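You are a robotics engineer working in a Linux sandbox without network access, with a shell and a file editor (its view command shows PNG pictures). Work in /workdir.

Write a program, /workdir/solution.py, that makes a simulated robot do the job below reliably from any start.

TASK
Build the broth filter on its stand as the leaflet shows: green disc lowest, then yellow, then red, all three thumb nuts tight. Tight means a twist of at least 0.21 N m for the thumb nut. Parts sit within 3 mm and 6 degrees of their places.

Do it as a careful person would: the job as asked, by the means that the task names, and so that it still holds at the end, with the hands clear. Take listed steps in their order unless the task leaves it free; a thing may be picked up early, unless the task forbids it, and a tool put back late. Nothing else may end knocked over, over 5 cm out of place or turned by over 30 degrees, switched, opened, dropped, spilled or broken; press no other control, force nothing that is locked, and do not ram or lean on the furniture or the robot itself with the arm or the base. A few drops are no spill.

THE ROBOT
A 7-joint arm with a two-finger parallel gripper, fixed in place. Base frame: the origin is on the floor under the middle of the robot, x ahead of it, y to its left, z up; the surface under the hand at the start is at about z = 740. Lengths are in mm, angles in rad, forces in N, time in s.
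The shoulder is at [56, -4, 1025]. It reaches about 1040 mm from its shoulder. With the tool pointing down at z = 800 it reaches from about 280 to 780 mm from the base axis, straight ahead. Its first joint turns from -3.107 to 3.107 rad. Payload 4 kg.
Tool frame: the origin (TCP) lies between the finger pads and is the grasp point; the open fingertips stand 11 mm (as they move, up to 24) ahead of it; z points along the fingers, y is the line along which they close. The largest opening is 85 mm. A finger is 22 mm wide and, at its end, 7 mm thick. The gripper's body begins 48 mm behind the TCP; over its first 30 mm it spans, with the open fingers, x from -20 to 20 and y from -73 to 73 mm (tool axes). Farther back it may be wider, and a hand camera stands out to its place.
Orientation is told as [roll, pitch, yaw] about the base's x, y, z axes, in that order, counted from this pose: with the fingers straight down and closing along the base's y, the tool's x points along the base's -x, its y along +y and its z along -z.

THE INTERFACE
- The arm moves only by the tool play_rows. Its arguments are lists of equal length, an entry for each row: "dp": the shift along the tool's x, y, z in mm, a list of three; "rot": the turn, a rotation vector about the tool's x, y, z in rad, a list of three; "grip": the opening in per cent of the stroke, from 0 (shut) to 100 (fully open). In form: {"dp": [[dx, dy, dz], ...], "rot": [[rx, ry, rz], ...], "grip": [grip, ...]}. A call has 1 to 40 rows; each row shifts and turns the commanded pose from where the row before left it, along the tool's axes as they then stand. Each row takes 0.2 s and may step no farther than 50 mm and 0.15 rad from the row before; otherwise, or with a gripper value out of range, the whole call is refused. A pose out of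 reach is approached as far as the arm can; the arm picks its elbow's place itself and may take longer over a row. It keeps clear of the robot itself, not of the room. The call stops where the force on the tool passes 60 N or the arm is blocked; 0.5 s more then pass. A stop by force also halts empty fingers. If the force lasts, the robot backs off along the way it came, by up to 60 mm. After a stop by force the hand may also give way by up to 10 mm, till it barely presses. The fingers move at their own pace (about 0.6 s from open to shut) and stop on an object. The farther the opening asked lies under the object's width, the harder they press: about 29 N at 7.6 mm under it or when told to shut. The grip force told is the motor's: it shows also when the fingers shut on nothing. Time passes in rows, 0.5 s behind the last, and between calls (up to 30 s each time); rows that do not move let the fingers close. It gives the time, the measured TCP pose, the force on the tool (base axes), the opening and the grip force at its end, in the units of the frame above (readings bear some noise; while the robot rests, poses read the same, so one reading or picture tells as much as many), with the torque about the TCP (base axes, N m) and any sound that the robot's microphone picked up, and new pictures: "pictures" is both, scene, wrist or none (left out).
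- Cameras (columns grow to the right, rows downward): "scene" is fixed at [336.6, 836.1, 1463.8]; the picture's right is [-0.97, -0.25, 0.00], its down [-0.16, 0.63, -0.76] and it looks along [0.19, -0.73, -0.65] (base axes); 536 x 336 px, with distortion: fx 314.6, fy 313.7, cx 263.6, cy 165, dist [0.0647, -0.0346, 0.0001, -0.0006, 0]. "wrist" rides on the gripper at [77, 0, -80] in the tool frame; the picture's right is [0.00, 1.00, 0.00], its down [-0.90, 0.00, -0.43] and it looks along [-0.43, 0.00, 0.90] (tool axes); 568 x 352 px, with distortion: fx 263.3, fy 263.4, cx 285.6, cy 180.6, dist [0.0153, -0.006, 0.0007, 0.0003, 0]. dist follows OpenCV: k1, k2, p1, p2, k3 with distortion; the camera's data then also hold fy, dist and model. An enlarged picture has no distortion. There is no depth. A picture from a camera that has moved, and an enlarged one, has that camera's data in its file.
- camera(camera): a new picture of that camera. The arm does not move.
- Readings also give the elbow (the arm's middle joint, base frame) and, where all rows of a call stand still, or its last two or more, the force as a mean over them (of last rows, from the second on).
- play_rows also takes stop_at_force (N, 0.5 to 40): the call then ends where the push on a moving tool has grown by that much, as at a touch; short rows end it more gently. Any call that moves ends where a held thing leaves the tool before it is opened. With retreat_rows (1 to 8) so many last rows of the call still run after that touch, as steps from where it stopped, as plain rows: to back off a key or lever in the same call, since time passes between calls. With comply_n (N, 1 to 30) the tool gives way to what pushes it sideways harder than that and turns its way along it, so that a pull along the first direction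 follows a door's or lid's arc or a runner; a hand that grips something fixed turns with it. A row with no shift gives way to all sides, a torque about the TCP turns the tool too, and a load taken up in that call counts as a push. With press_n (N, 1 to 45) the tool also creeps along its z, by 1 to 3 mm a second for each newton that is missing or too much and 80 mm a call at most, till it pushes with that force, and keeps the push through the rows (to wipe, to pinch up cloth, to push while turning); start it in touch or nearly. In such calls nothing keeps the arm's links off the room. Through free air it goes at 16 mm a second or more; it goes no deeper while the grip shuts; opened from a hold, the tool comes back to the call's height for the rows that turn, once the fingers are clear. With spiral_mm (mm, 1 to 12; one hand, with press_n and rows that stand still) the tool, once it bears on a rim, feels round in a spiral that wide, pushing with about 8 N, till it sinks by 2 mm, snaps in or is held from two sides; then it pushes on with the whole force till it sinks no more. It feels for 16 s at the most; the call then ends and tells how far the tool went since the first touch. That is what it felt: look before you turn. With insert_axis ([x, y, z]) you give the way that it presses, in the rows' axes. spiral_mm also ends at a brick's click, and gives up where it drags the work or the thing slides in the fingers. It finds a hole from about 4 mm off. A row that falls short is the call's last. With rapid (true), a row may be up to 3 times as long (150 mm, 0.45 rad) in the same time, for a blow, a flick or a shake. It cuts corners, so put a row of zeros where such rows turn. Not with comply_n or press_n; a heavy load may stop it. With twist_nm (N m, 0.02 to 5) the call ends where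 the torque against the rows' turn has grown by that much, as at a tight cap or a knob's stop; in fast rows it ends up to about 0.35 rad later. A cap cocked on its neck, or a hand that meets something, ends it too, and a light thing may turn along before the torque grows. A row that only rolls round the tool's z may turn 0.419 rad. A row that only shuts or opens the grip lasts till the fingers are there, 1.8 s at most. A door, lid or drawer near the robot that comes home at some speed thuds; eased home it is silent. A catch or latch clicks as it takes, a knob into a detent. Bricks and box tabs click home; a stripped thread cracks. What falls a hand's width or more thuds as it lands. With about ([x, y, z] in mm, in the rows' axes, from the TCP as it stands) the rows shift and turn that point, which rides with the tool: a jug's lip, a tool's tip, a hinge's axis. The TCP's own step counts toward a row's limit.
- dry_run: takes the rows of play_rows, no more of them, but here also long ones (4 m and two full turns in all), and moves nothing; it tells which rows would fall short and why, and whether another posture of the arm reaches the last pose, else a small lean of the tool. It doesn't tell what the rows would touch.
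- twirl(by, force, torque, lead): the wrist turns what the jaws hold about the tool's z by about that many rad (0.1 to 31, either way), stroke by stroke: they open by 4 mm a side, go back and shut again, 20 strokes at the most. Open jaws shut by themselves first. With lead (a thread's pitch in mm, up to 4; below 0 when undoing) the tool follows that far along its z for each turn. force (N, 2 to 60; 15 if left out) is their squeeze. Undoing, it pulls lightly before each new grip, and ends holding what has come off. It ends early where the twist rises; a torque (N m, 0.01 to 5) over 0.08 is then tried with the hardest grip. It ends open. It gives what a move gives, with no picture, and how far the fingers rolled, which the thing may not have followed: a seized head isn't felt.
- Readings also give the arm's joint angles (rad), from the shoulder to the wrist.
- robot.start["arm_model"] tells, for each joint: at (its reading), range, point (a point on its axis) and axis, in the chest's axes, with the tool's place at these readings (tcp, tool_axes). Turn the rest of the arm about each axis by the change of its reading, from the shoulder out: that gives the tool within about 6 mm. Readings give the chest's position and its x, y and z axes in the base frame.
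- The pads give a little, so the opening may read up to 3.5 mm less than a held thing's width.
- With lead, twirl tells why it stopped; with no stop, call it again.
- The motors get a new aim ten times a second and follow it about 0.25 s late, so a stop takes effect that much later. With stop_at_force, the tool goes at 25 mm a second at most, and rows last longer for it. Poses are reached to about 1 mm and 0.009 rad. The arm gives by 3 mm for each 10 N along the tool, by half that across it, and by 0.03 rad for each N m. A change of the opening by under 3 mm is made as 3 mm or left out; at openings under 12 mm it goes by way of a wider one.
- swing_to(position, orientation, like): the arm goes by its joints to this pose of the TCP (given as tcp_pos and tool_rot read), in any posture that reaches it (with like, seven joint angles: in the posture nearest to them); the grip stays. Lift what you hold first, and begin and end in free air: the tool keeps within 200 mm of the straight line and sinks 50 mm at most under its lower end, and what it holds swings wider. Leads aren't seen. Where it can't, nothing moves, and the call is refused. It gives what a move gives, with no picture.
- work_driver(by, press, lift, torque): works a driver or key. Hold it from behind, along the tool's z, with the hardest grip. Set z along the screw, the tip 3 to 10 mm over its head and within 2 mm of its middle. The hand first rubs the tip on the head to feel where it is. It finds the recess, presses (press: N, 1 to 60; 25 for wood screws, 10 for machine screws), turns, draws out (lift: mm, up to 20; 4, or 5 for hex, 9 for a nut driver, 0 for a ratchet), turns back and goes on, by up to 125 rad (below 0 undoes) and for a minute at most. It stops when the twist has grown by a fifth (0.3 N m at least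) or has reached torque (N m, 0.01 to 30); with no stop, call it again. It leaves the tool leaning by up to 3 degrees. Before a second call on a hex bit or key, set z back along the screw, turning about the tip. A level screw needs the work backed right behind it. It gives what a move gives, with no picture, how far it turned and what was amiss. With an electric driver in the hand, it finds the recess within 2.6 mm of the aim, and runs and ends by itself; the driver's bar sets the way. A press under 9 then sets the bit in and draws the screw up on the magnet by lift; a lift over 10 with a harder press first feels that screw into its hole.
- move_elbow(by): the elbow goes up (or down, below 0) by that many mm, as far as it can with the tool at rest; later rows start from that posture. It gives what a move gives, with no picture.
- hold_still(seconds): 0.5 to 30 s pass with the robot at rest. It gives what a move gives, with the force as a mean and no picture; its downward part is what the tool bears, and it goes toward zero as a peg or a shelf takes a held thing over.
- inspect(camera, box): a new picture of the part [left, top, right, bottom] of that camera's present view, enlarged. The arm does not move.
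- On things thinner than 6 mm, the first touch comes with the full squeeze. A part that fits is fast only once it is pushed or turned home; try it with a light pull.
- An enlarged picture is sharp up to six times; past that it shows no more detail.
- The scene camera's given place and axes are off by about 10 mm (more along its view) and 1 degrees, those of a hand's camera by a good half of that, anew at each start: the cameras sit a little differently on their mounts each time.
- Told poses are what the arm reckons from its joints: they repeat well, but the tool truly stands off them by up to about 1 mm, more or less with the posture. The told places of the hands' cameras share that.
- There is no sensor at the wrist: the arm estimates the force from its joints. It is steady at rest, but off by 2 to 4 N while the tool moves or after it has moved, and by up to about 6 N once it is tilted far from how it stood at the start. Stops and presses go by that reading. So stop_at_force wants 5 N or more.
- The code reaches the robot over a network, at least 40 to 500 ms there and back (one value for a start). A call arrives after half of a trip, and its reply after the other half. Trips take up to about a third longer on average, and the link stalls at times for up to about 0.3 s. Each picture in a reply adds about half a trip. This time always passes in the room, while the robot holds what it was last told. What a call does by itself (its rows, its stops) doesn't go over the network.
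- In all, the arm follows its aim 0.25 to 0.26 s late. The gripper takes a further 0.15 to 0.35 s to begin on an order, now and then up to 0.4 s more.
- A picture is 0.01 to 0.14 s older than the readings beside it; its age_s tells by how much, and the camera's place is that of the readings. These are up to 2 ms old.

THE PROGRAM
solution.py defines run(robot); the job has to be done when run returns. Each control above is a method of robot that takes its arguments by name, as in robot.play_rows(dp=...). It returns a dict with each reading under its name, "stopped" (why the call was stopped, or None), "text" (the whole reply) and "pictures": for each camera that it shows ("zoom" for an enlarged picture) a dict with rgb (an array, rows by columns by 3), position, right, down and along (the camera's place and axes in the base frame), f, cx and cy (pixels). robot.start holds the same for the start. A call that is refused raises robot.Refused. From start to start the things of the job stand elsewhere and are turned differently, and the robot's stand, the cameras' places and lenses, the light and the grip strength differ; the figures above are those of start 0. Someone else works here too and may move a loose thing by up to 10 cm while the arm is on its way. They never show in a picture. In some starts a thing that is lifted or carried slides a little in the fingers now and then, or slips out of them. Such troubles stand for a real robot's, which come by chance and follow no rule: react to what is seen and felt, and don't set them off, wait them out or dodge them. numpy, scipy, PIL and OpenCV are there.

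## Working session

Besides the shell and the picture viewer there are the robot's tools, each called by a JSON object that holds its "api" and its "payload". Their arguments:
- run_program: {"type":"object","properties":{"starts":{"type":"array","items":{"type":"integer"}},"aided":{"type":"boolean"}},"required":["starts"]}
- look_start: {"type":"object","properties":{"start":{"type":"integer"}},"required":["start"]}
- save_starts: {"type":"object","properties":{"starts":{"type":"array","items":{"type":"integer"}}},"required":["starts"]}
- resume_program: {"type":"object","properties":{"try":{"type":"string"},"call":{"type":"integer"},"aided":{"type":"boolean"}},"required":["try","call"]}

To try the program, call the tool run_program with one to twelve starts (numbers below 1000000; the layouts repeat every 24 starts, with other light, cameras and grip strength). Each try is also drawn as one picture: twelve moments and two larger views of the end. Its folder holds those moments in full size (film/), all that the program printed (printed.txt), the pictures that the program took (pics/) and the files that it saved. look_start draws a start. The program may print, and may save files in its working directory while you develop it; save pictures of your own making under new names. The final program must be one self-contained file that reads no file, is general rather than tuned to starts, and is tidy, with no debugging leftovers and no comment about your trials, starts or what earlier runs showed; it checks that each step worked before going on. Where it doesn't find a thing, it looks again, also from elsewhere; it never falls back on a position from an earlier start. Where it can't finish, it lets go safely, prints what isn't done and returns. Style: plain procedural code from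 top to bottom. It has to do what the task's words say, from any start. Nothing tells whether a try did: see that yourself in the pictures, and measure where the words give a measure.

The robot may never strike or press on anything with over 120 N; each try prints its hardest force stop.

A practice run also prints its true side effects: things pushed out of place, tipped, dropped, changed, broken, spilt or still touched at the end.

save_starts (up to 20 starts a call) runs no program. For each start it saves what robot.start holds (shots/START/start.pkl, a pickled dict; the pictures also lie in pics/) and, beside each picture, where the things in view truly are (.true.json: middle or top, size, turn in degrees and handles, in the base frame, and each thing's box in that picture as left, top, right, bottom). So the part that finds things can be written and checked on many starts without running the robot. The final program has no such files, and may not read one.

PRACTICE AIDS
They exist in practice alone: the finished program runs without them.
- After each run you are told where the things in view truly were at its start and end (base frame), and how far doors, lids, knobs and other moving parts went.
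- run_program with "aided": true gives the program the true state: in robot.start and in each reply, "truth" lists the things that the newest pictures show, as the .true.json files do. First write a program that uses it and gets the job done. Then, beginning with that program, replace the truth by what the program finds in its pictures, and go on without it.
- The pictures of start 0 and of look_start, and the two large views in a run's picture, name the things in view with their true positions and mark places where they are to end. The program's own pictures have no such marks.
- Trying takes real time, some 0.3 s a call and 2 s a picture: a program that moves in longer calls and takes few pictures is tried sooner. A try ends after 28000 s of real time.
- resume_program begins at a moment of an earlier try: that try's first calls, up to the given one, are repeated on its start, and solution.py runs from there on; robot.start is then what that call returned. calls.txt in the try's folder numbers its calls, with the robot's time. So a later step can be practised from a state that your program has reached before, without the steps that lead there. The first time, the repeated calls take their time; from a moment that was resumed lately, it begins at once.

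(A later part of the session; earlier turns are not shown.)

```bash
cd /workdir && cat src/d_see.py src/e_find.py
```

```text
# ---------------------------------------------------------------- pictures and edge fitting

CAMERA = shift([77, 0, -80]) @ turn(-Y * 0.4423) @ turn(Z * np.pi / 2)


def view_of(picture):
    """An undistorted picture with its camera's data."""
    focal = np.array([picture["f"], picture.get("fy", picture["f"])])
    centre = np.array([picture["cx"], picture["cy"]]) - 0.5
    rgb = np.asarray(picture["rgb"])
    if picture.get("dist") is not None:
        lens = np.array([[focal[0], 0, centre[0]], [0, focal[1], centre[1]], [0, 0, 1]])
        maps = cv2.initUndistortRectifyMap(lens, np.array(picture["dist"], float), None, lens,
                                           rgb.shape[1::-1], cv2.CV_32FC1)
        rgb = cv2.remap(rgb, *maps, cv2.INTER_LINEAR, borderMode=cv2.BORDER_REPLICATE)
    told = shift(picture["position"])
    told[:3, :3] = Rotation.from_matrix(np.array([picture[k] for k in ("right", "down", "along")]).T).as_matrix()
    covers = [(t.kind, now.pose @ now.in_hand if t is now.held else t.pose) for t in now.things
              if t is now.held or t.seat is not None]
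    return Record(rgb=rgb, tone=np.log(rgb.astype(np.float32) + 20), focal=focal, centre=centre, told=told,
                  tool=now.pose, gap=now.gap, covers=covers)


def eye_of(view):
    """The true pose of a view's camera."""
    return view.told @ now.mount


def project(view, points):
    local = apply(inverse(eye_of(view)), points)
    return local[..., :2] / np.maximum(local[..., 2:], 1) * view.focal + view.centre


def sample(image, pixels):
    flat = pixels.reshape(len(pixels), -1, 2).astype(np.float32)
    values = cv2.remap(image, flat, None, cv2.INTER_LINEAR, borderMode=cv2.BORDER_REPLICATE)
    return values.reshape(pixels.shape[:-1] + image.shape[2:])


def photo():
    return view_of(now.robot.camera(camera="wrist")["pictures"]["wrist"])


def close_up(points, margin):
    """An enlarged picture of the points, with a margin in mm around them."""
    rows, columns = now.lens.rgb.shape[:2]
    local = apply(inverse(now.pose @ CAMERA @ now.mount), points)
    local = local[local[:, 2] > 30]
    if len(local) == 0:
        return photo()
    pixels = local[:, :2] / local[:, 2:] * now.lens.focal + now.lens.centre
    low, high = pixels.min(0), pixels.max(0)
    half = np.maximum((high - low) / 2 + margin * now.lens.focal / local[:, 2].min(), [45, 28])
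    box = np.r_[np.maximum((low + high) / 2 - half, 0), np.minimum((low + high) / 2 + half, [columns, rows])]
    if min(box[2:] - box[:2]) < 20:
        return photo()
    return view_of(now.robot.inspect(camera="wrist", box=[int(b) for b in box])["pictures"]["zoom"])


def in_sight(view, points):
    """Which points lie within the picture and are not behind a finger."""
    pixels = project(view, points)
    seen = np.all((pixels > 3) & (pixels < np.array(view.rgb.shape[1::-1]) - 4), axis=-1)
    to_tool = inverse(view.tool)
    eye = apply(to_tool, eye_of(view)[:3, 3])
    rays = apply(to_tool, points) - eye + 1e-9
    for low, high in finger_outline(view.gap):
        a, b = (low - now.doubt - eye) / rays, (high + now.doubt - eye) / rays
        seen &= np.minimum(a, b).max(-1) > np.minimum(np.maximum(a, b).min(-1), 1)
    return seen


def is_hidden(points, eye, part):
    """Which points lie behind a part as seen from eye, all in the part's frame."""
    hidden = np.zeros(len(points), bool)
    rays = unit(eye - points)
    for body in part.bodies:
        (_, low), (radius, high) = body.outline.min(0), body.outline.max(0)
        middle, reach = body.at + Z * (low + high) / 2, np.hypot(radius, (high - low) / 2)
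        nearest = ((middle - points) * rays).sum(1)
        close = (np.linalg.norm(points + nearest[:, None] * rays - middle, axis=1) < reach) & (nearest > -reach)
        depths = np.maximum(nearest[close, None] - reach, 0.6) + np.arange(0, 2 * reach, 1.2)
        way = points[close, None] + rays[close, None] * depths[..., None] - body.at
        column = np.minimum(4 * np.linalg.norm(way[..., :2], axis=-1), 239)
        row = np.clip(4 * way[..., 2] + 8, 0, 1199)
        hidden[close] |= body.section[np.round(row).astype(int), np.round(column).astype(int)].any(1)
    return hidden


def edges_of(kind, pose, view):
    """Points on the edges of a part that a view shows, and the edges' directions, in the part's frame."""
    part = SHAPES[kind]
    eye = apply(inverse(pose), eye_of(view)[:3, 3])
    points, tangents = [], []
    for body in part.bodies:
        for radius, height in body.rims:
            rim = circle(radius, height, int(16 + 1.8 * radius))
            points.append(body.at + rim)
            tangents.append(unit(np.cross(Z, rim)))
        toward = (eye - body.at) * [1, 1, 0]
        for radius, low, high in body.flanks:
            cosine = radius / max(np.linalg.norm(toward), 1e-9)
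            for side in (-1, 1) if cosine < 0.8 else ():
                out = radius * apply(turn(Z * side * np.arccos(cosine)), unit(toward))
                heights = np.linspace(low, high, int(2 + min(22, (high - low) / 2.5)))
                points.append(body.at + out + heights[:, None] * Z)
                tangents.append(np.tile(Z, (len(heights), 1)))
    for a, b in part.lines:
        if a[2] > 0 or np.cross(b - a, Z) @ (eye - a) > 0:
            points.append(np.linspace(a, b, 32)[1:-1])
            tangents.append(np.tile(unit(b - a), (30, 1)))
    points, tangents = np.vstack(points), np.vstack(tangents)
    seen = in_sight(view, apply(pose, points))
    points, tangents = points[seen], tangents[seen]
    others = [(k, p) for k, p in view.covers if k != kind or np.linalg.norm(p[:3, 3] - pose[:3, 3]) > 16]
    for other, other_pose in [(kind, pose)] + others:
        into = inverse(other_pose) @ pose
        seen = ~is_hidden(apply(into, points), apply(into, eye), SHAPES[other])
        points, tangents = points[seen], tangents[seen]
    return points, tangents


def across_edges(view, points, tangents):
    """Directions across edges as a view sees them, and the size of a pixel there."""
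    rays = points - eye_of(view)[:3, 3]
    return unit(np.cross(tangents, rays)), np.median(rays @ eye_of(view)[:3, 2]) / view.focal[0]


def edge_scores(view, kind, pose, trials, blur):
    """How well a part's edges lie on the picture's for each of some trial poses near a pose."""
    points, tangents = edges_of(kind, pose, view)
    if len(points) < 12:
        return np.zeros(len(trials))
    keep = slice(None, None, len(points) // 220 + 1)
    points, tangents = points[keep], tangents[keep]
    pixel = across_edges(view, apply(pose, points), tangents @ pose[:3, :3].T)[1]
    sigma = max(1.0, blur / pixel)
    tone = cv2.GaussianBlur(view.tone, (0, 0), sigma)
    slopes = [cv2.Sobel(tone, cv2.CV_32F, dx, 1 - dx, ksize=1) * sigma for dx in (1, 0)]
    world = points @ trials[:, :3, :3].transpose(0, 2, 1) + trials[:, None, :3, 3]
    pixels = project(view, world)
    along = unit(project(view, world + 0.1 * tangents @ trials[:, :3, :3].transpose(0, 2, 1)) - pixels)
    du, dv = (sample(slope, pixels) for slope in slopes)
    crossing = np.sqrt(((du * along[..., 1:] - dv * along[..., :1]) ** 2).mean(-1))
    lengthwise = np.sqrt(((du * along[..., :1] + dv * along[..., 1:]) ** 2).mean(-1))
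    return (np.maximum(crossing - lengthwise, 0) / (crossing + 0.05)).mean(1)


def best_shift(view, kind, pose, reach, axes=(X, Y)):
    """The pose, shifted along two axes by up to reach, at which a part's edges fit best; the nearer the likelier."""
    step = max(0.5, reach / 14)
    while True:
        grid = np.arange(-np.ceil(reach / step), np.ceil(reach / step) + 1) * step
        shifts = np.array([a * axes[0] + b * axes[1] for a in grid for b in grid])
        trials = np.array([shift(s) @ pose for s in shifts])
        scores = edge_scores(view, kind, pose, trials, 0.55 * step)
        pose = trials[(scores * (1 - 0.06 * np.linalg.norm(shifts, axis=1) / reach)).argmax()]
        if step <= 0.5:
            return pose
        reach, step = 1.5 * step, max(0.5, step / 2.5)


def edge_offsets(view, kind, pose, window):
    """For points on a part's edges: the way across, how far off the picture's edge is, and a weight."""
    points, tangents = edges_of(kind, pose, view)
    if len(points) < 12:
        return np.zeros((0, 3)), np.zeros((0, 3)), np.zeros(0), np.zeros(0)
    points, tangents = apply(pose, points), tangents @ pose[:3, :3].T
    across, pixel = across_edges(view, points, tangents)
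    window = max(window, 1.5 * pixel)
    steps = np.arange(-np.ceil(4 * window / pixel) - 2, np.ceil(4 * window / pixel) + 3) * pixel / 2
    grid = (points[:, None, None] + across[:, None, None] * steps[:, None, None]
            + tangents[:, None, None] * (np.arange(-2, 3) * 1.2 * pixel)[:, None])
    profile = sample(cv2.GaussianBlur(view.tone, (0, 0), 0.9), project(view, grid)).mean(2)
    slope = np.sqrt(((profile[:, 2:] - profile[:, :-2]) ** 2).mean(-1))
    left, middle, right = slope[:, :-2], slope[:, 1:-1], slope[:, 2:]
    peaks = np.where((middle >= left) & (middle > right), middle, 0)
    pick = (np.sqrt(peaks) * np.exp(-0.5 * (steps[2:-2] / window) ** 2)).argmax(1)
    left, middle, right, peak = (a[np.arange(len(pick)), pick] for a in (left, middle, right, peaks))
    offsets = steps[2:-2][pick] + pixel / 4 * np.clip((left - right) / np.minimum(left - 2 * middle + right, -1e-9), -1, 1)
    weights = peak ** 2 / (peak ** 2 + 0.015 ** 2) / (1 + (offsets / (0.6 * window)) ** 2) ** 2
    return points, across, offsets, weights


def fit(views, kind, pose, freedom, frame=None, mount_freedom=None):
    """Draws a part's pose onto the edges in views. Returns it and the share of its edges that fit.

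    freedom tells how far it may plausibly shift along and turn about the axes of frame.
    With mount_freedom, the camera's place on the hand is corrected as well.
    """
    frame = shift(pose[:3, 3]) if frame is None else frame
    scale = np.r_[freedom, np.zeros(6) if mount_freedom is None else mount_freedom]
    total = np.zeros(12)
    for window in (1.2, 0.9, 0.6, 0.45, 0.35, 0.35):
        normal, target, shares = np.eye(12), -total, []
        for view in views:
            points, across, offsets, weights = edge_offsets(view, kind, pose, window)
            rows = []
            for sign, axes in ((1, frame), (-1, eye_of(view))):
                way = across @ axes[:3, :3]
                rows += [sign * way, sign * np.cross(apply(inverse(axes), points), way)]
            rows = np.hstack(rows) * scale / 0.6
            normal += rows.T @ (rows * weights[:, None])
            target = target + rows.T @ (offsets / 0.6 * weights)
            shares.append(weights.mean() if len(weights) else 0.0)
        step = np.linalg.solve(normal, target)
        total += step
        step = step * scale
        pose = frame @ shift(step[:3]) @ turn(step[3:6]) @ inverse(frame) @ pose
        now.mount = now.mount @ shift(step[6:9]) @ turn(step[9:])
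    return pose, float(np.mean(shares))



# ---------------------------------------------------------------- finding things

# Colours as log ratios of red to green and of green to blue, with the table's grey at zero.
HUES = {"red": (0.75, 0.03), "green": (-0.44, 0.37), "yellow": (0.16, 0.68), "blue": (-0.57, -0.41),
        "wood": (0.24, 0.37), "grey": (0.0, 0.02)}


def layers_of(view):
    """A picture's lightness and its likeness to each colour, and where the fingers leave it free."""
    rows, columns = view.rgb.shape[:2]
    pixels = np.stack(np.meshgrid(np.arange(1.5, columns, 4), np.arange(1.5, rows, 4)), -1)
    rays = np.dstack([(pixels - view.centre) / view.focal, np.ones(pixels.shape[:2])])
    free = cv2.resize(in_sight(view, apply(eye_of(view), 400 * rays)).astype(np.float32), (columns, rows))
    tone = np.log(cv2.GaussianBlur(view.rgb.astype(np.float32), (0, 0), 0.6) + 6)
    tone -= np.median(tone[free > 0.5][::7], axis=0)
    hue = cv2.GaussianBlur(tone[..., :2] - tone[..., 1:], (0, 0), 0.7)
    layers = {name: np.exp(-((hue - np.float32(at)) ** 2).sum(-1) / (2 * 0.17 ** 2)) for name, at in HUES.items()}
    layers["light"] = np.clip(tone.mean(-1), -2.2, 0.7)
    layers["plate"] = layers["grey"] * np.clip(2 - np.abs(layers["light"] + 0.68) / 0.2, 0, 1)
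    return layers, free


def chart_of(views, middle, reach, step):
    """A square map round a place, onto which the views are laid at any height."""
    ticks = np.arange(-reach, reach + step, step)
    return Record(views=views, layers=[layers_of(view) for view in views], step=step, laid={},
                  places=np.stack(np.meshgrid(middle[0] + ticks, middle[1] + ticks), -1))


def laid(chart, layer, height):
    """The sum of the views' layers on the level plane at a height, and how many views see each place."""
    if (layer, height) not in chart.laid:
        (x, y), total = chart.places[0, 0], 0
        plane = np.array([[chart.step, 0, x], [0, chart.step, y], [0, 0, TABLE + height], [0, 0, 1]])
        for view, (layers, free) in zip(chart.views, chart.layers):
            lens = np.array([[view.focal[0], 0, view.centre[0]], [0, view.focal[1], view.centre[1]], [0, 0, 1]])
            total = total + cv2.warpPerspective(
                np.dstack([layers[layer] * free, free]), lens @ inverse(eye_of(view))[:3] @ plane,
                chart.places.shape[:2], flags=cv2.INTER_LINEAR | cv2.WARP_INVERSE_MAP)
        chart.laid[layer, height] = total
    return chart.laid[layer, height]


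def offsets_of(chart, reach):
    """The offsets from a stencil's middle, as complex numbers."""
    ticks = np.arange(-np.ceil(reach / chart.step) - 1, np.ceil(reach / chart.step) + 2) * chart.step
    return ticks[None, :] + 1j * ticks[:, None]


def mean_under(chart, layer, height, stencil):
    """For each place, a layer's mean under a stencil; not a number where too little of it is seen."""
    sums = laid(chart, layer, height)
    stencil = (stencil / stencil.sum()).astype(np.float32)
    total = cv2.filter2D(sums, -1, stencil, borderType=cv2.BORDER_CONSTANT)
    covered = cv2.filter2D(np.minimum(sums[..., 1], 1), -1, stencil, borderType=cv2.BORDER_CONSTANT)
    return np.where(covered > 0.7, total[..., 0] / np.maximum(total[..., 1], 0.1), np.nan)


def band(chart, layer, height, inner, outer, lobes=0, phase=0.0):
    """A layer's mean between two radii round each place, or in so many lobes of that band."""
    at = offsets_of(chart, outer)
    stencil = np.clip(np.minimum(np.abs(at) - inner + (inner == 0) * 9, outer - np.abs(at)) / chart.step + 0.5, 0, 1)
    return mean_under(chart, layer, height, stencil * (1 + np.cos(lobes * np.angle(at) - phase)) ** 2)


def rim(chart, height, radius):
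    """How much of a circle round each place shows as an edge."""
    sums = laid(chart, "light", height)
    light = sums[..., 0] / np.maximum(sums[..., 1], 0.1)
    slope = (cv2.Sobel(light, -1, 1, 0) + 1j * cv2.Sobel(light, -1, 0, 1)) / 8
    edge = slope ** 2 / (np.abs(slope) ** 2 + 0.03 ** 2)
    at = offsets_of(chart, radius + 4)
    stencil = np.exp(-0.5 * ((np.abs(at) - radius) / chart.step) ** 2)
    stencil = stencil * np.exp(2j * np.angle(at)) / stencil.sum()
    return cv2.filter2D(edge.real, -1, stencil.real) + cv2.filter2D(edge.imag, -1, stencil.imag)


def three_ears(chart, ear):
    """From a map of single ears: the weakest of three round each place, and the heading of one."""
    headings, scores = np.radians(np.arange(0, 120, 2)), []
    ear = cv2.dilate(np.nan_to_num(ear, nan=0).astype(np.float32), np.ones((3, 3), np.uint8))
    for heading in headings:
        steps = np.round(apply(turn(Z * heading), RODS) / chart.step).astype(int)
        scores.append(np.min([np.roll(ear, (-y, -x), (0, 1)) for x, y, _ in steps], axis=0))
    return np.max(scores, axis=0), headings[np.argmax(scores, axis=0)]


def oblong(chart, layer, height, length, width):
    """How well a rectangle of a layer stands out round each place, and the heading of its length."""
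    at, scores = offsets_of(chart, np.hypot(length, width) / 2 + 30), []
    headings = np.radians(np.arange(0, 180, 6))
    for heading in headings:
        local = at * np.exp(-1j * heading)
        outside = np.maximum(np.abs(local.real) - length / 2, np.abs(local.imag) - width / 2)
        inner = np.minimum(mean_under(chart, layer, height, outside < 0),
                           mean_under(chart, layer, height, (outside < 0) & (outside > -16)))
        scores.append(inner - mean_under(chart, layer, height, (outside > 0) & (outside < 20)))
    scores = np.nan_to_num(scores, nan=-1)
    return scores.max(0), headings[scores.argmax(0)]


def likeness(chart, kind, floor):
    """For each place, how much it looks like a part standing at height floor (1 is clearly), and its heading."""
    def mean(layer, height, inner, outer):
        return band(chart, layer, floor + height, inner, outer)

    def stands_out(height, inner, outer, sign):
        """The least contrast, to any side, of a small part against what lies round it."""
        sides = [band(chart, "light", floor + height / 2, outer + 5, outer + 10, 1, phase) for phase in np.arange(4) * np.pi / 2]
        return np.sort(sign * (mean("light", height, inner, outer) - np.array(sides)), axis=0)[1]

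    heading = np.zeros(chart.places.shape[:2])
    if kind in ("green", "yellow", "red"):
        signs = [(mean(kind, 24, 31, 37) - mean(kind, 13, 0, 20)) / 0.35, mean("grey", 13, 0, 16) / 0.4]
    elif kind == "ring":
        wall = mean("light", 12, 33, 41)
        signs = [(mean("light", 2, 0, 20) - wall) / 0.45, (mean("light", 9, 52, 60) - wall) / 0.45,
                 mean("grey", 12, 33, 41) / 0.5]
    elif kind == "hopper":
        ear, heading = three_ears(chart, mean("blue", 22, 6, 11))
        signs = [mean("blue", 50, 33, 43) / 0.5, ear / 0.35]
    elif kind == "funnel":
        top = mean("light", 11, 6.5, 10.5)
        ear, heading = three_ears(chart, top - np.maximum(mean("light", 10, 0, 3.5), mean("light", 4, 16, 21)))
        signs = [ear / 0.2, (mean("light", 18, 8, 35) - mean("light", 5, 44, 60)) / 0.2]
    elif kind == "beaker":
        inside = mean("light", 82, 20, 27)
        signs = [rim(chart, floor + 82, 29.5) / 0.45, (mean("light", 82, 29, 33) - inside) / 0.12,
                 mean("grey", 82, 0, 36) / 0.6, (inside + 1.4) / 0.4]
    elif kind == "sleeve":
        top = mean("light", 85, 6, 8.5)
        signs = [(top - mean("light", 85, 0, 3)) / 0.6, (top + 0.9) / 0.4]
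    elif kind == "washer":
        signs = [stands_out(8, 6.5, 10, 1) / 0.2, (mean("light", 8, 6.5, 10) - mean("light", 7, 0, 3)) / 0.4,
                 mean("grey", 8, 0, 9) / 0.45]
    elif kind == "nut":
        signs = [(mean("light", 16, 7, 11) - mean("light", 15, 0, 3)) / 0.3, stands_out(14, 0, 13, -1) / 0.35,
                 mean("grey", 14, 6, 11) / 0.4]
    elif kind == "stand":
        signs, heading = oblong(chart, "plate", floor + PLATE_TOP, 160, 180)
        signs = [signs / 0.4]
    else:
        signs, heading = oblong(chart, "wood", floor + BLOCK_TOP, *BLOCK)
        signs = [signs / 0.4]
    signs = np.nan_to_num(signs, nan=0)
    return np.minimum(signs.min(0), 1.3) * (0.8 + 0.1 * np.clip(signs[0], 0, 4)), heading


def candidates(chart, kind, floor=0.0, least=0.5):
    """The likeliest places of a kind of part, best first, as (likeness, pose)."""
    score, heading = likeness(chart, kind, floor)
    size = 2 * int((18 if kind in ("washer", "nut", "sleeve") else 50) / chart.step) + 1
    score = score.astype(np.float32)
    peaks = np.nonzero((score >= cv2.dilate(score, np.ones((size, size), np.uint8))) & (score > least))
    found = [(score[at], shift([*chart.places[at], TABLE + floor]) @ turn(Z * heading[at])) for at in zip(*peaks)]
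    return sorted(found, key=lambda one: -one[0])


def best_views(views, kind, pose, count):
    """Those views that show most of a part, nearest first."""
    cloud = apply(pose, SHAPES[kind].cloud)
    worth = [in_sight(view, cloud).mean() ** 3 * view.focal[0] / np.linalg.norm(eye_of(view)[:3, 3] - pose[:3, 3])
             for view in views]
    return [views[i] for i in np.argsort(worth)[::-1][:count] if worth[i] > 0.3 * max(worth)]


def fit_standing(views, kind, pose, reach):
    """The pose of a part that stands upright within reach of a pose, and how well its edges fit."""
    spin = 0.1 if kind in ("funnel", "hopper", "stand") else 0
    if kind != "stand" or reach < 8:
        pose = best_shift(views[0], kind, pose, reach)
    for blur in (2.5, 1.0) if spin else ():
        trials = np.array([pose @ shift([x * blur, y * blur, 0]) @ turn(Z * a * blur / 70)
                           for x in range(-4, 5) for y in range(-4, 5) for a in range(-4, 5)])
        pose = trials[sum(edge_scores(view, kind, pose, trials, 0.7 * blur) for view in views).argmax()]
    return fit(views, kind, pose, [3, 3, 0, 0, 0, spin])


def is_taken(pose, radius, others):
    """Whether a round part at a pose would lie within one of some other things."""
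    for other in others:
        local = apply(inverse(other.pose), pose[:3, 3])
        if other.kind == "block":
            inside = np.all(np.abs(local[:2]) < np.array(BLOCK) / 2 + radius * 0.3) and local[2] < BLOCK_TOP / 2
        else:
            part = SHAPES[other.kind]
            inside = (np.linalg.norm(part.cloud[:, :2] - local[:2], axis=1).min() < 0.75 * radius
                      or any(np.linalg.norm((local - b.at)[:2]) < b.outline[:, 0].max() for b in part.bodies))
        if inside:
            return True
    return False


def spot(chart, kind, known, count):
    """Up to count things of a kind that a chart shows besides the known ones."""
    block = [thing for thing in known if thing.kind == "block"]
    found = []
    for floor in (0.0, BLOCK_TOP) if block and kind in ("sleeve", "washer", "nut") else (0.0,):
        enough = len(found) + count + 4
        for score, pose in candidates(chart, kind, floor):
            on_block = is_taken(shift(-Z * floor) @ pose, 0, block)
            if (not 250 < np.linalg.norm(pose[:2, 3]) < 980 or (floor > 0 and not on_block)
                    or is_taken(pose, SHAPES[kind].radius if kind in ("sleeve", "washer", "nut") else 30, known)):
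                continue
            guesses = [pose @ turn(Z * half) @ shift(-X * 15) for half in (0, np.pi)] if kind == "stand" else [pose]
            for guess in guesses:
                views = best_views(chart.views, kind, guess, 3)
                guess, quality = fit_standing(views, kind, guess, 2 * chart.step + 2) if kind != "block" else (guess, 1)
                found.append(Record(kind=kind, pose=guess, seat=None, worth=score * quality, score=score, quality=quality))
            if len(found) >= enough:
                break
    chosen = []
    for thing in sorted(found, key=lambda thing: -thing.worth):
        if len(chosen) < count and thing.worth > 0.33 and not is_taken(thing.pose, 14, chosen):
            chosen.append(thing)
    return chosen
```

```bash
cd /workdir && cat src/f_look.py src/g_grasp.py src/h_skills.py src/z_run.py
```

```text
# ---------------------------------------------------------------- looking round

FAN_STEP = np.radians(20)
BIG = ("red", "green", "yellow", "hopper", "funnel", "block", "stand", "ring", "beaker", "sleeve")


def azimuth_of(point):
    return np.arctan2(point[1] - now.shoulder[1], point[0] - now.shoulder[0])


def things_of(kind):
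    return [thing for thing in now.things if thing.kind == kind]


def widen_area(things):
    """Adds things to the area that is known to be free of walls."""
    now.spread = np.vstack([now.spread] + [apply(t.pose, SHAPES[t.kind].cloud)[::3, :2] for t in things])
    base = circle(220, 0, 12)[:, :2] + now.shoulder[:2]
    now.area = ConvexHull(np.vstack([now.spread, base])).equations


def overview_pose(azimuth):
    out = apply(turn(Z * azimuth), X * 430)
    return shift(now.shoulder * [1, 1, 0] + out + Z * (TABLE + 400)) @ hand_axes(azimuth, 0.54)


def outlooks(target, distances, count, lowest=0.0):
    """Safe tool poses from which the camera sees a point, from ways as different as may be."""
    points, options = obstacles(), []
    for distance in distances:
        for swivel in np.radians([0, 45, -45, 85, -85, 120, -120]):
            for pitch in (0.44, 0.7, 0.15):
                axes = hand_axes(azimuth_of(target) + swivel, pitch)
                pose = shift(target - apply(axes @ CAMERA, [0, -0.1 * distance, distance])) @ axes
                q = posture(pose)
                if (q is not None and pose[2, 3] > lowest and overhang(pose, now.gap) < 30
                        and clearance(pose, now.gap, points, q, load_points()) > 35):
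                    options.append(pose)
    chosen = options[:1]
    while chosen and len(chosen) < min(count, len(options)):
        chosen.append(max(options, key=lambda p: min(np.linalg.norm(turn_between(p, c)) for c in chosen)))
    return sorted(chosen, key=lambda p: posture(p)[6])


def landmarks(views):
    """Rough places of the parts that are the easiest to see."""
    chart, found = chart_of(views, now.shoulder + X * 250, 800, 3.0), []
    for kind in ("red", "green", "yellow", "hopper", "ring"):
        free = [pose for _, pose in candidates(chart, kind, least=0.7)
                if 250 < np.linalg.norm(pose[:2, 3]) < 980 and not is_taken(pose, 40, found)]
        found += [Record(kind=kind, pose=pose, seat=None) for pose in free[:NEEDED[kind]]]
    return found


def sweep():
    """Photos from above, over as wide a fan as the things that they show."""
    views, visited, wanted = [], [], [round(azimuth_of(now.pose[:3, 3]) / FAN_STEP)]
    while wanted:
        visited.append(min(wanted, key=lambda k: abs(k * FAN_STEP - azimuth_of(now.pose[:3, 3]))))
        travel(overview_pose(visited[-1] * FAN_STEP))
        views.append(photo())
        marks = landmarks(views)
        steps = [azimuth_of(mark.pose[:3, 3]) / FAN_STEP for mark in marks] or [0]
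        wanted = [k for k in range(int(np.ceil(min(steps) - 0.8)), int(max(steps) + 10.3) - 9) if k not in visited]
    return views, marks


def align_camera(views, marks):
    """Corrects the camera's place on the hand so that all views agree on where the parts are."""
    sightings = []
    for i, mark in enumerate(marks):
        for view in views:
            if mark.kind != "hopper" and in_sight(view, apply(mark.pose, SHAPES[mark.kind].cloud)).all():
                pose, quality = fit_standing([view], mark.kind, mark.pose, 28)
                if quality > 0.35:
                    sightings.append((i, view, project(view, pose[:3, 3] + Z * 17)))

    def errors(unknowns):
        now.mount = shift(unknowns[:3]) @ turn(unknowns[3:6] / 500)
        places = [mark.pose[:3, 3] + [*moved, 17] for mark, moved in zip(marks, unknowns[6:].reshape(-1, 2))]
        return np.concatenate([project(view, places[i]) - pixel for i, view, pixel in sightings] + [unknowns / 40])

    errors(least_squares(errors, np.zeros(6 + 2 * len(marks)), loss="soft_l1", f_scale=0.4).x)
    now.doubt = 1.5


def take_stock(views, kinds, middle, reach):
    """Adds the things of some kinds that are still missing and that the views show round a place."""
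    fine, coarse = chart_of(views, middle, reach, 2.0), chart_of(views, middle, reach, 5.0)
    for kind in kinds:
        missing = NEEDED.get(kind, 1) - len(things_of(kind))
        if missing:
            now.things += spot(coarse if kind in ("stand", "block") else fine, kind, now.things, missing)


def set_stand(pose):
    """Notes where the stand is, with all that sits on it."""
    now.stand.pose = pose
    for thing in now.things:
        if thing.seat is not None:
            thing.pose = pose @ thing.seat


def study_stand():
    """Measures the stand from several sides, and with it the camera's place once more."""
    views = []
    for pose in outlooks(apply(now.stand.pose, Z * 215), (270, 240, 320), 4):
        travel(pose)
        views.append(close_up(apply(now.stand.pose, SHAPES["stand"].cloud), 5))
    pose, _ = fit_standing(views, "stand", now.stand.pose, 20)
    for _ in range(3):
        pose, quality = fit(views, "stand", pose, [2, 2, 0, 0.001, 0.001, 0.02], None, [1, 1, 1] + [0.003] * 3)
    if quality < 0.25:
        raise Trouble("the stand could not be measured")
    set_stand(pose)


def survey():
    """Finds the things on the table and calibrates the hand's camera on them."""
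    move(shift(Z * max(0, TABLE + 400 - now.pose[2, 3])) @ now.pose)
    swing(overview_pose(round(azimuth_of(now.pose[:3, 3]) / FAN_STEP) * FAN_STEP))
    views, marks = sweep()
    if len(marks) < 3:
        raise Trouble("the parts were not found")
    widen_area(marks)
    middle = np.mean([mark.pose[:3, 3] for mark in marks], axis=0)
    for pose in outlooks(middle, (480, 440), 3, TABLE + 320):
        travel(pose)
        views.append(photo())
    align_camera(views, marks)
    take_stock(views, BIG, now.shoulder + X * 250, 800)
    widen_area(now.things)
    now.stand = things_of("stand")[0]
    study_stand()
    take_stock(views, ("nut", "washer"), now.shoulder + X * 250, 800)


# ---------------------------------------------------------------- choosing grasps

def grip(width, opening, tip, offset=0.0, roll=0.0, pitch=0.0):
    """How a part is taken: the fingertips' height on it, and for a hold by its wall the offset from its axis."""
    return Record(width=width, opening=opening, tip=tip, offset=offset, roll=roll, pitch=pitch)


GRIPS = {"sleeve": grip(18, 40, 50, pitch=-0.7), "beaker": grip(64, 82, 60), "funnel": grip(72, 85, 13),
         "green": grip(72, 85, 12), "yellow": grip(72, 85, 12), "red": grip(72, 85, 12),
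         "ring": grip(6.5, 22, 11.6, offset=38.2), "hopper": grip(5, 22, 37, offset=35.1, roll=0.245),
         "washer": grip(22, 33, 0.5), "nut": grip(28, 40, 6.5)}
EARED = ("funnel", "hopper")
ON_RODS = {"sleeve": 0.0, "washer": 0.0, "nut": 0.0, "funnel": 0.0, "hopper": 11.0}


def grasp_of(kind, side, lean):
    """The tool's pose in a part's frame, with the camera toward the part's x and the pads centred on the part."""
    hold = GRIPS[kind]
    pitch = hold.pitch + lean
    slope, bite = abs(np.tan(pitch)) + 1e-6, min(15, 0.6 * (SHAPES[kind].height - hold.tip))
    from_corner = (min(bite / slope, 22 / np.cos(pitch) - bite * slope) - bite * slope) / 2
    tip = [np.sign(pitch) * (11 * np.cos(pitch) - from_corner), side * hold.offset, hold.tip + 11 * abs(np.sin(pitch))]
    return shift(tip) @ turn(-X * side * hold.roll) @ hand_axes(0, pitch) @ shift(-Z * tip_reach(hold.width))


def hand_cost(poses, gap, points):
    """How ill the hand fits at some poses: out of reach, near things, or out toward a wall."""
    cost = 0.0
    for pose in poses:
        q = posture(pose)
        if q is None or apply(pose, hand_corners(gap))[:, 2].min() < TABLE:
            return np.inf
        room = clearance(pose, gap, points, q)
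        if room < 1.5:
            return np.inf
        cost = max(cost, max(0, 18 - room) ** 2 / 25 + max(0, overhang(pose, gap) - 25) ** 2 / 70
                   + 0.15 * q[6] ** 2 + 0.5 * q[4] ** 2 + 20 * max(0, 0.45 - q[3]))
    return cost


def entry_height(kind, seat):
    """How far over its seat a part begins to bear on the rods or on what lies under it."""
    return ROD_TOP - ON_RODS[kind] - seat[2, 3] if kind in ON_RODS else 8.0


def best_seating(kind, seat, in_hand, points):
    """The cost of seating a part that is held so, and the seat turned as suits the hand best."""
    spins = np.radians(np.arange(0, 360, 120 if kind in EARED else 10))
    entry, options = entry_height(kind, seat), []
    for spin in spins:
        pose = now.stand.pose @ seat @ turn(Z * spin) @ inverse(in_hand)
        way = [shift(Z * up) @ pose for up in (0, entry / 2, entry + 25)]
        options.append((hand_cost(way, GRIPS[kind].opening, points), seat @ turn(Z * spin)))
    return min(options, key=lambda option: option[0])


def choose_grasp(thing, seat):
    """The best tool pose in a thing's frame, and whether it serves to seat the thing as well."""
    kind, points, picks = thing.kind, obstacles([thing]), []
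    for lean in (0, 0.14, -0.14, 0.28, -0.28, 0.45, -0.45, 0.62, -0.62):
        for side in (1, -1) if GRIPS[kind].offset else (1,):
            for spin in range(0, 360, 10):
                grasp = turn(Z * np.radians(spin)) @ grasp_of(kind, side, lean)
                way = [thing.pose @ grasp, shift(Z * 45) @ thing.pose @ grasp]
                cost = hand_cost(way, GRIPS[kind].opening, points) + 14 * abs(lean)
                if cost < np.inf:
                    picks.append((cost, grasp, (lean, side, spin % 120 if kind in EARED else 0)))
    if not picks:
        raise Trouble(f"the {kind} cannot be reached")
    picks.sort(key=lambda pick: pick[0])
    best, seatings = (picks[0][0] + 14, picks[0][1], False), {}
    for cost, grasp, hold in picks:
        if cost < best[0] and abs(hold[0]) <= (0 if kind == "nut" else 0.3):
            if hold not in seatings:
                seatings[hold] = best_seating(kind, seat, inverse(grasp), points)[0]
            if cost + seatings[hold] < best[0]:
                best = (cost + seatings[hold], grasp, True)
    return best[1:]


def free_place(thing):
    """A pose on the table, among the places where the parts lay, that is clear and easy to reach."""
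    points, table = obstacles([thing]), ConvexHull(now.spread).equations
    grid = np.stack(np.meshgrid(np.arange(-600, 800, 15.0), np.arange(-800, 800, 15.0)), -1).reshape(-1, 2)
    grid = grid[(grid @ table[:, :2].T + table[:, 2]).max(1) < -SHAPES[thing.kind].radius - 20]
    room = cKDTree(points[:, :2]).query(grid)[0] - SHAPES[thing.kind].radius
    tall = cKDTree(apply(now.stand.pose, RODS)[:, :2]).query(grid)[0]
    span = np.linalg.norm(grid - now.shoulder[:2], axis=1)
    cost = (3 * np.maximum(0, 70 - room) + np.maximum(0, 170 - tall) + np.maximum(0, np.abs(span - 510) - 70)
            + 0.05 * np.linalg.norm(grid - thing.pose[:2, 3], axis=1))
    return shift([*grid[cost.argmin()], TABLE])


# ---------------------------------------------------------------- picking and placing

def look_at(kind, pose, margin):
    return close_up(apply(pose, SHAPES[kind].cloud), margin)


def sight(thing, reach):
    """Measures a loose thing anew. Tells whether it is still about where it was."""
    pose, quality = fit_standing([look_at(thing.kind, thing.pose, reach + 3)], thing.kind, thing.pose, reach)
    if quality > 0.2:
        thing.pose = pose
    return quality > 0.2


def check_hold():
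    """Raises Trouble where the fingers no longer hold the thing."""
    width = GRIPS[now.held.kind].width
    if not max(1.0, width - 5.5) < now.gap < width + 4:
        raise Trouble(f"the {now.held.kind} is not in the fingers")


def measure_hold(view=None):
    """Measures how the held thing lies in the fingers."""
    check_hold()
    kind, pose = now.held.kind, now.pose @ now.in_hand
    view = view or look_at(kind, pose, 9)
    pose = fit([view], kind, pose, [0.1, 1, 0.1, 0, 0, 0], now.pose)[0]
    pose = best_shift(view, kind, pose, 7, (now.pose[:3, 0], now.pose[:3, 2]))
    for _ in range(2):
        pose, quality = fit([view], kind, pose, [2, 0.7, 1, 0.02, 0.06, 0.06 if kind in EARED else 0.005], now.pose)
    now.in_hand = inverse(now.pose) @ pose
    return quality


def pick(thing, seat):
    """Takes a thing. Tells whether it is held in a way that serves to seat it."""
    kind = thing.kind
    grasp, serves = choose_grasp(thing, seat)
    now.grip = GRIPS[kind].opening / STROKE * 100
    travel(raised(thing.pose @ grasp, (thing.pose @ grasp)[2, 3] + SHAPES[kind].height - GRIPS[kind].tip + 40))
    if not sight(thing, 9):
        raise Trouble(f"the {kind} is not where it was")
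    move(shift(Z * (SHAPES[kind].height - GRIPS[kind].tip + 8)) @ thing.pose @ grasp)
    if not sight(thing, 3):
        raise Trouble(f"the {kind} is not where it was")
    if feel_to(thing.pose @ grasp, 9):
        raise Trouble(f"the fingers met something beside the {kind}")
    set_gap(0)
    now.held, now.in_hand = thing, inverse(now.pose) @ thing.pose
    check_hold()
    move(raised(now.pose, now.pose[2, 3] + 35), 15.0)
    measure_hold()
    return serves


def let_go(rise):
    """Opens the fingers where the held thing now rests, and draws the hand up."""
    thing, now.held = now.held, None
    thing.pose = now.pose @ now.in_hand
    set_gap(min(GRIPS[thing.kind].opening, GRIPS[thing.kind].width + 13))
    move(raised(now.pose, now.pose[2, 3] + rise), 25.0)


def set_down():
    """Puts the held thing upright on a free place of the table."""
    thing, points = now.held, obstacles()
    place = free_place(thing)
    poses = [place @ turn(Z * spin) @ inverse(now.in_hand) for spin in np.radians(np.arange(0, 360, 15))]
    pose = min(poses, key=lambda p: hand_cost([shift(Z * 3) @ p, shift(Z * 45) @ p], GRIPS[thing.kind].opening, points))
    travel(shift(Z * 25) @ pose)
    check_hold()
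    move(shift(-Z * 0.5) @ pose, 4.0, stop_at_force=6)
    let_go(SHAPES[thing.kind].height - GRIPS[thing.kind].tip + 40)
    thing.pose = shift([*thing.pose[:2, 3], TABLE]) @ turn(Z * heading_of(thing.pose))


def sight_seat(kind, seat, reach):
    """Measures anew what the held thing is to go onto, and corrects the stand's place by it."""
    below = [t for t in now.things if t.seat is not None and t.kind != "sleeve"]
    if kind in ON_RODS:
        mark, local = "rods", np.eye(4)
        shown = np.vstack([np.array(RODS) + Z * h for h in (ROD_TOP, ROD_TOP - 25)])
    elif kind == "beaker":
        mark, local, shown = "stand", np.eye(4), circle(60, PLATE_TOP, 12)
    else:
        top = max(below, key=lambda t: t.seat[2, 3])
        mark, local, shown = top.kind, top.seat, apply(top.seat, circle(42, SHAPES[top.kind].height, 12))
    held = apply(now.pose @ now.in_hand, SHAPES[kind].cloud)
    view = close_up(np.vstack([apply(now.stand.pose, shown), held]), 9)
    measure_hold(view)
    pose = best_shift(view, mark, now.stand.pose @ local, reach)
    pose, quality = fit([view], mark, pose, [2, 2, 0, 0, 0, 0.01 if kind in EARED else 0])
    if quality > 0.2:
        set_stand(pose @ inverse(local))
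    return quality


def seat_held(seat):
    """Brings the held thing over its seat, lowers it till it rests there and lets go."""
    thing = now.held
    kind, entry = thing.kind, entry_height(thing.kind, seat)
    cost, seat = best_seating(kind, seat, now.in_hand, obstacles())
    if cost == np.inf:
        raise Trouble(f"the {kind} cannot be seated as it is held")

    def over(height):
        return now.stand.pose @ shift(Z * height) @ seat @ inverse(now.in_hand)

    def height():
        return (now.pose @ now.in_hand)[2, 3] - (now.stand.pose @ seat)[2, 3]

    travel(over(entry + 25))
    sight_seat(kind, seat, 4)
    move(over(entry + 12))
    sight_seat(kind, seat, 2)
    move(shift(OFF) @ over(entry + 4))
    aim = entry - 1 if kind == "nut" else 0
    stopped = move(shift(OFF) @ over(max(entry - 8, aim - 3)), 3.0, stop_at_force=8)
    print(kind, "entry", round(height() - entry, 1), bool(stopped), now.force, now.gap)
    if stopped and height() > max(aim + 3, entry - 4):
        r = note(now.robot.play_rows(dp=[[0, 0, 0]] * 2, rot=[[0, 0, 0]] * 2, grip=[0] * 2, press_n=8, spiral_mm=5,
                                     insert_axis=(-now.pose[2, :3]).tolist()))
        print("spiral", r["stopped"], round(height() - entry, 1), now.pose[:3, 3] - over(0)[:3, 3], now.force)
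    if entry > 5 + aim:
        stopped = move(over(aim - 3), 5.0, stop_at_force=13)
    print(kind, "height", round(height(), 1), bool(stopped), now.force, now.gap)
    if height() > aim + 5:
        move(over(entry + 25))
        raise Trouble(f"the {kind} did not go down to its seat")
    return seat


def wrench_pose(nut, swivel, rise=0.0):
    """The tool's pose on a nut on its rod; at no swivel both fingers are as far from the hopper as can be."""
    rod = now.stand.pose @ shift(nut.seat[:3, 3])
    heading = np.arctan2(nut.seat[1, 3], nut.seat[0, 3])
    if np.cos(heading_of(rod) + heading - azimuth_of(rod[:3, 3])) < 0:
        heading += np.pi
    return rod @ turn(Z * (heading + swivel)) @ shift(Z * rise) @ grasp_of("nut", 1, 0)


def sight_nut(nut, reach):
    """Measures anew where the stand is and how high a nut is on its rod."""
    hopper = things_of("hopper")[0]
    view = close_up(np.vstack([apply(t.pose, SHAPES[t.kind].cloud) for t in (nut, hopper)]), 4)
    pose, quality = fit([view], "hopper", best_shift(view, "hopper", hopper.pose, 3), [2, 2, 0, 0, 0, 0.02])
    set_stand(pose @ inverse(hopper.seat))
    across = now.pose[:3, 1]
    pose = best_shift(view, "nut", nut.pose, reach, (Z, across * 1.5 / reach))
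    pose, q2 = fit([view], "nut", pose, [0, 1, 2, 0, 0, 0], shift(pose[:3, 3]) @ turn(Z * heading_of(now.pose)))
    print(f"  nut reckoned {nut.seat[2, 3]:.1f} seen {pose[2, 3] - TABLE:.1f} q{quality:.2f} {q2:.2f}", now.stand.pose[:2, 3], [t[1] for t in tr("nut", now.pose[:3, 3])])
    nut.seat[2, 3] = pose[2, 3] - now.stand.pose[2, 3]


def stroke(nut, twist):
    """Takes a nut on its rod and turns it on. Tells whether it held against that twist."""
    move(wrench_pose(nut, SWIVEL))
    set_gap(0)
    stopped = move(wrench_pose(nut, -SWIVEL, -2 * SWIVEL * LEAD), twist_nm=twist)
    nut.seat[2, 3] -= LEAD * wrap(heading_of(wrench_pose(nut, SWIVEL)) - heading_of(now.pose))
    set_stand(now.stand.pose)
    if stopped or np.abs(now.force).max() > 6 or not 25 < now.gap < 30:
        print("   stroke", bool(stopped), now.force, now.gap)
    set_gap(36)
    return bool(stopped)


SWIVEL, LEAD = 0.75, 1.5 / (2 * np.pi)


def tighten(nut, seat):
    rod = now.stand.pose @ seat
    move(rod @ shift(-Z * LEAD) @ turn(-Z) @ inverse(rod) @ now.aim, twist_nm=0.4)
    nut.seat = shift(Z * ((now.pose @ now.in_hand)[2, 3] - rod[2, 3])) @ seat
    let_go(16)
    set_stand(now.stand.pose)
    move(wrench_pose(nut, SWIVEL, 16))
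    sight_nut(nut, 4)
    move(wrench_pose(nut, SWIVEL))
    for _ in range(8):
        count = min(7, int((nut.seat[2, 3] - seat[2, 3] - 0.6) / (2 * SWIVEL * LEAD)))
        if count < 1:
            break
        for _ in range(count):
            stroke(nut, 0.4)
        move(wrench_pose(nut, 0))
        sight_nut(nut, 2.5)
    move(shift(Z * 30) @ now.aim)


def carry_out(kind, seat):
    loose = [t for t in things_of(kind) if t.seat is None]
    thing = min(loose, key=lambda t: apart(t.pose, shift(now.shoulder)))
    while not pick(thing, seat):
        set_down()
    seat = seat_held(seat)
    if kind == "nut":
        return tighten(thing, seat)
    let_go(SHAPES[kind].height - GRIPS[kind].tip + 20)
    thing.seat, thing.pose = seat, now.stand.pose @ seat
    pose, quality = fit([look_at(kind, thing.pose, 6)], kind, thing.pose, [2, 2, 2, 0.03, 0.03, 0])
    print("  seated", (inverse(thing.pose) @ pose)[:3, 3].round(1), np.degrees(tilt_of(pose)).round(1), round(quality, 2))


# ---------------------------------------------------------------- the job

def begin(robot):
    vars(now).clear()
    now.robot, now.things, now.held, now.in_hand = robot, [], None, None
    now.mount, now.doubt, now.grip = np.eye(4), 10.0, 100.0
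    now.spread, now.area = np.zeros((0, 2)), np.array([[1.0, 0, -2000]])
    note(robot.start)
    learn_arm(robot.start)
    now.lens = view_of(robot.start["pictures"]["wrist"])


def steps():
    """The parts in the order of the leaflet, each with its seat in the stand's frame."""
    order = [("sleeve", rod + Z * PLATE_TOP) for rod in RODS] + [("beaker", Z * RECESS_FLOOR)]
    level = PLATE_TOP + 85
    for kind in ("funnel", "green", "yellow", "red"):
        order += [(kind, Z * level), ("ring", Z * (level + 18.3))]
        level += 29
    order.append(("hopper", Z * level))
    order += [("washer", rod + Z * (level + 21.3)) for rod in RODS] + [("nut", rod + Z * (level + 29.3)) for rod in RODS]
    return [(kind, shift(place)) for kind, place in order]
```

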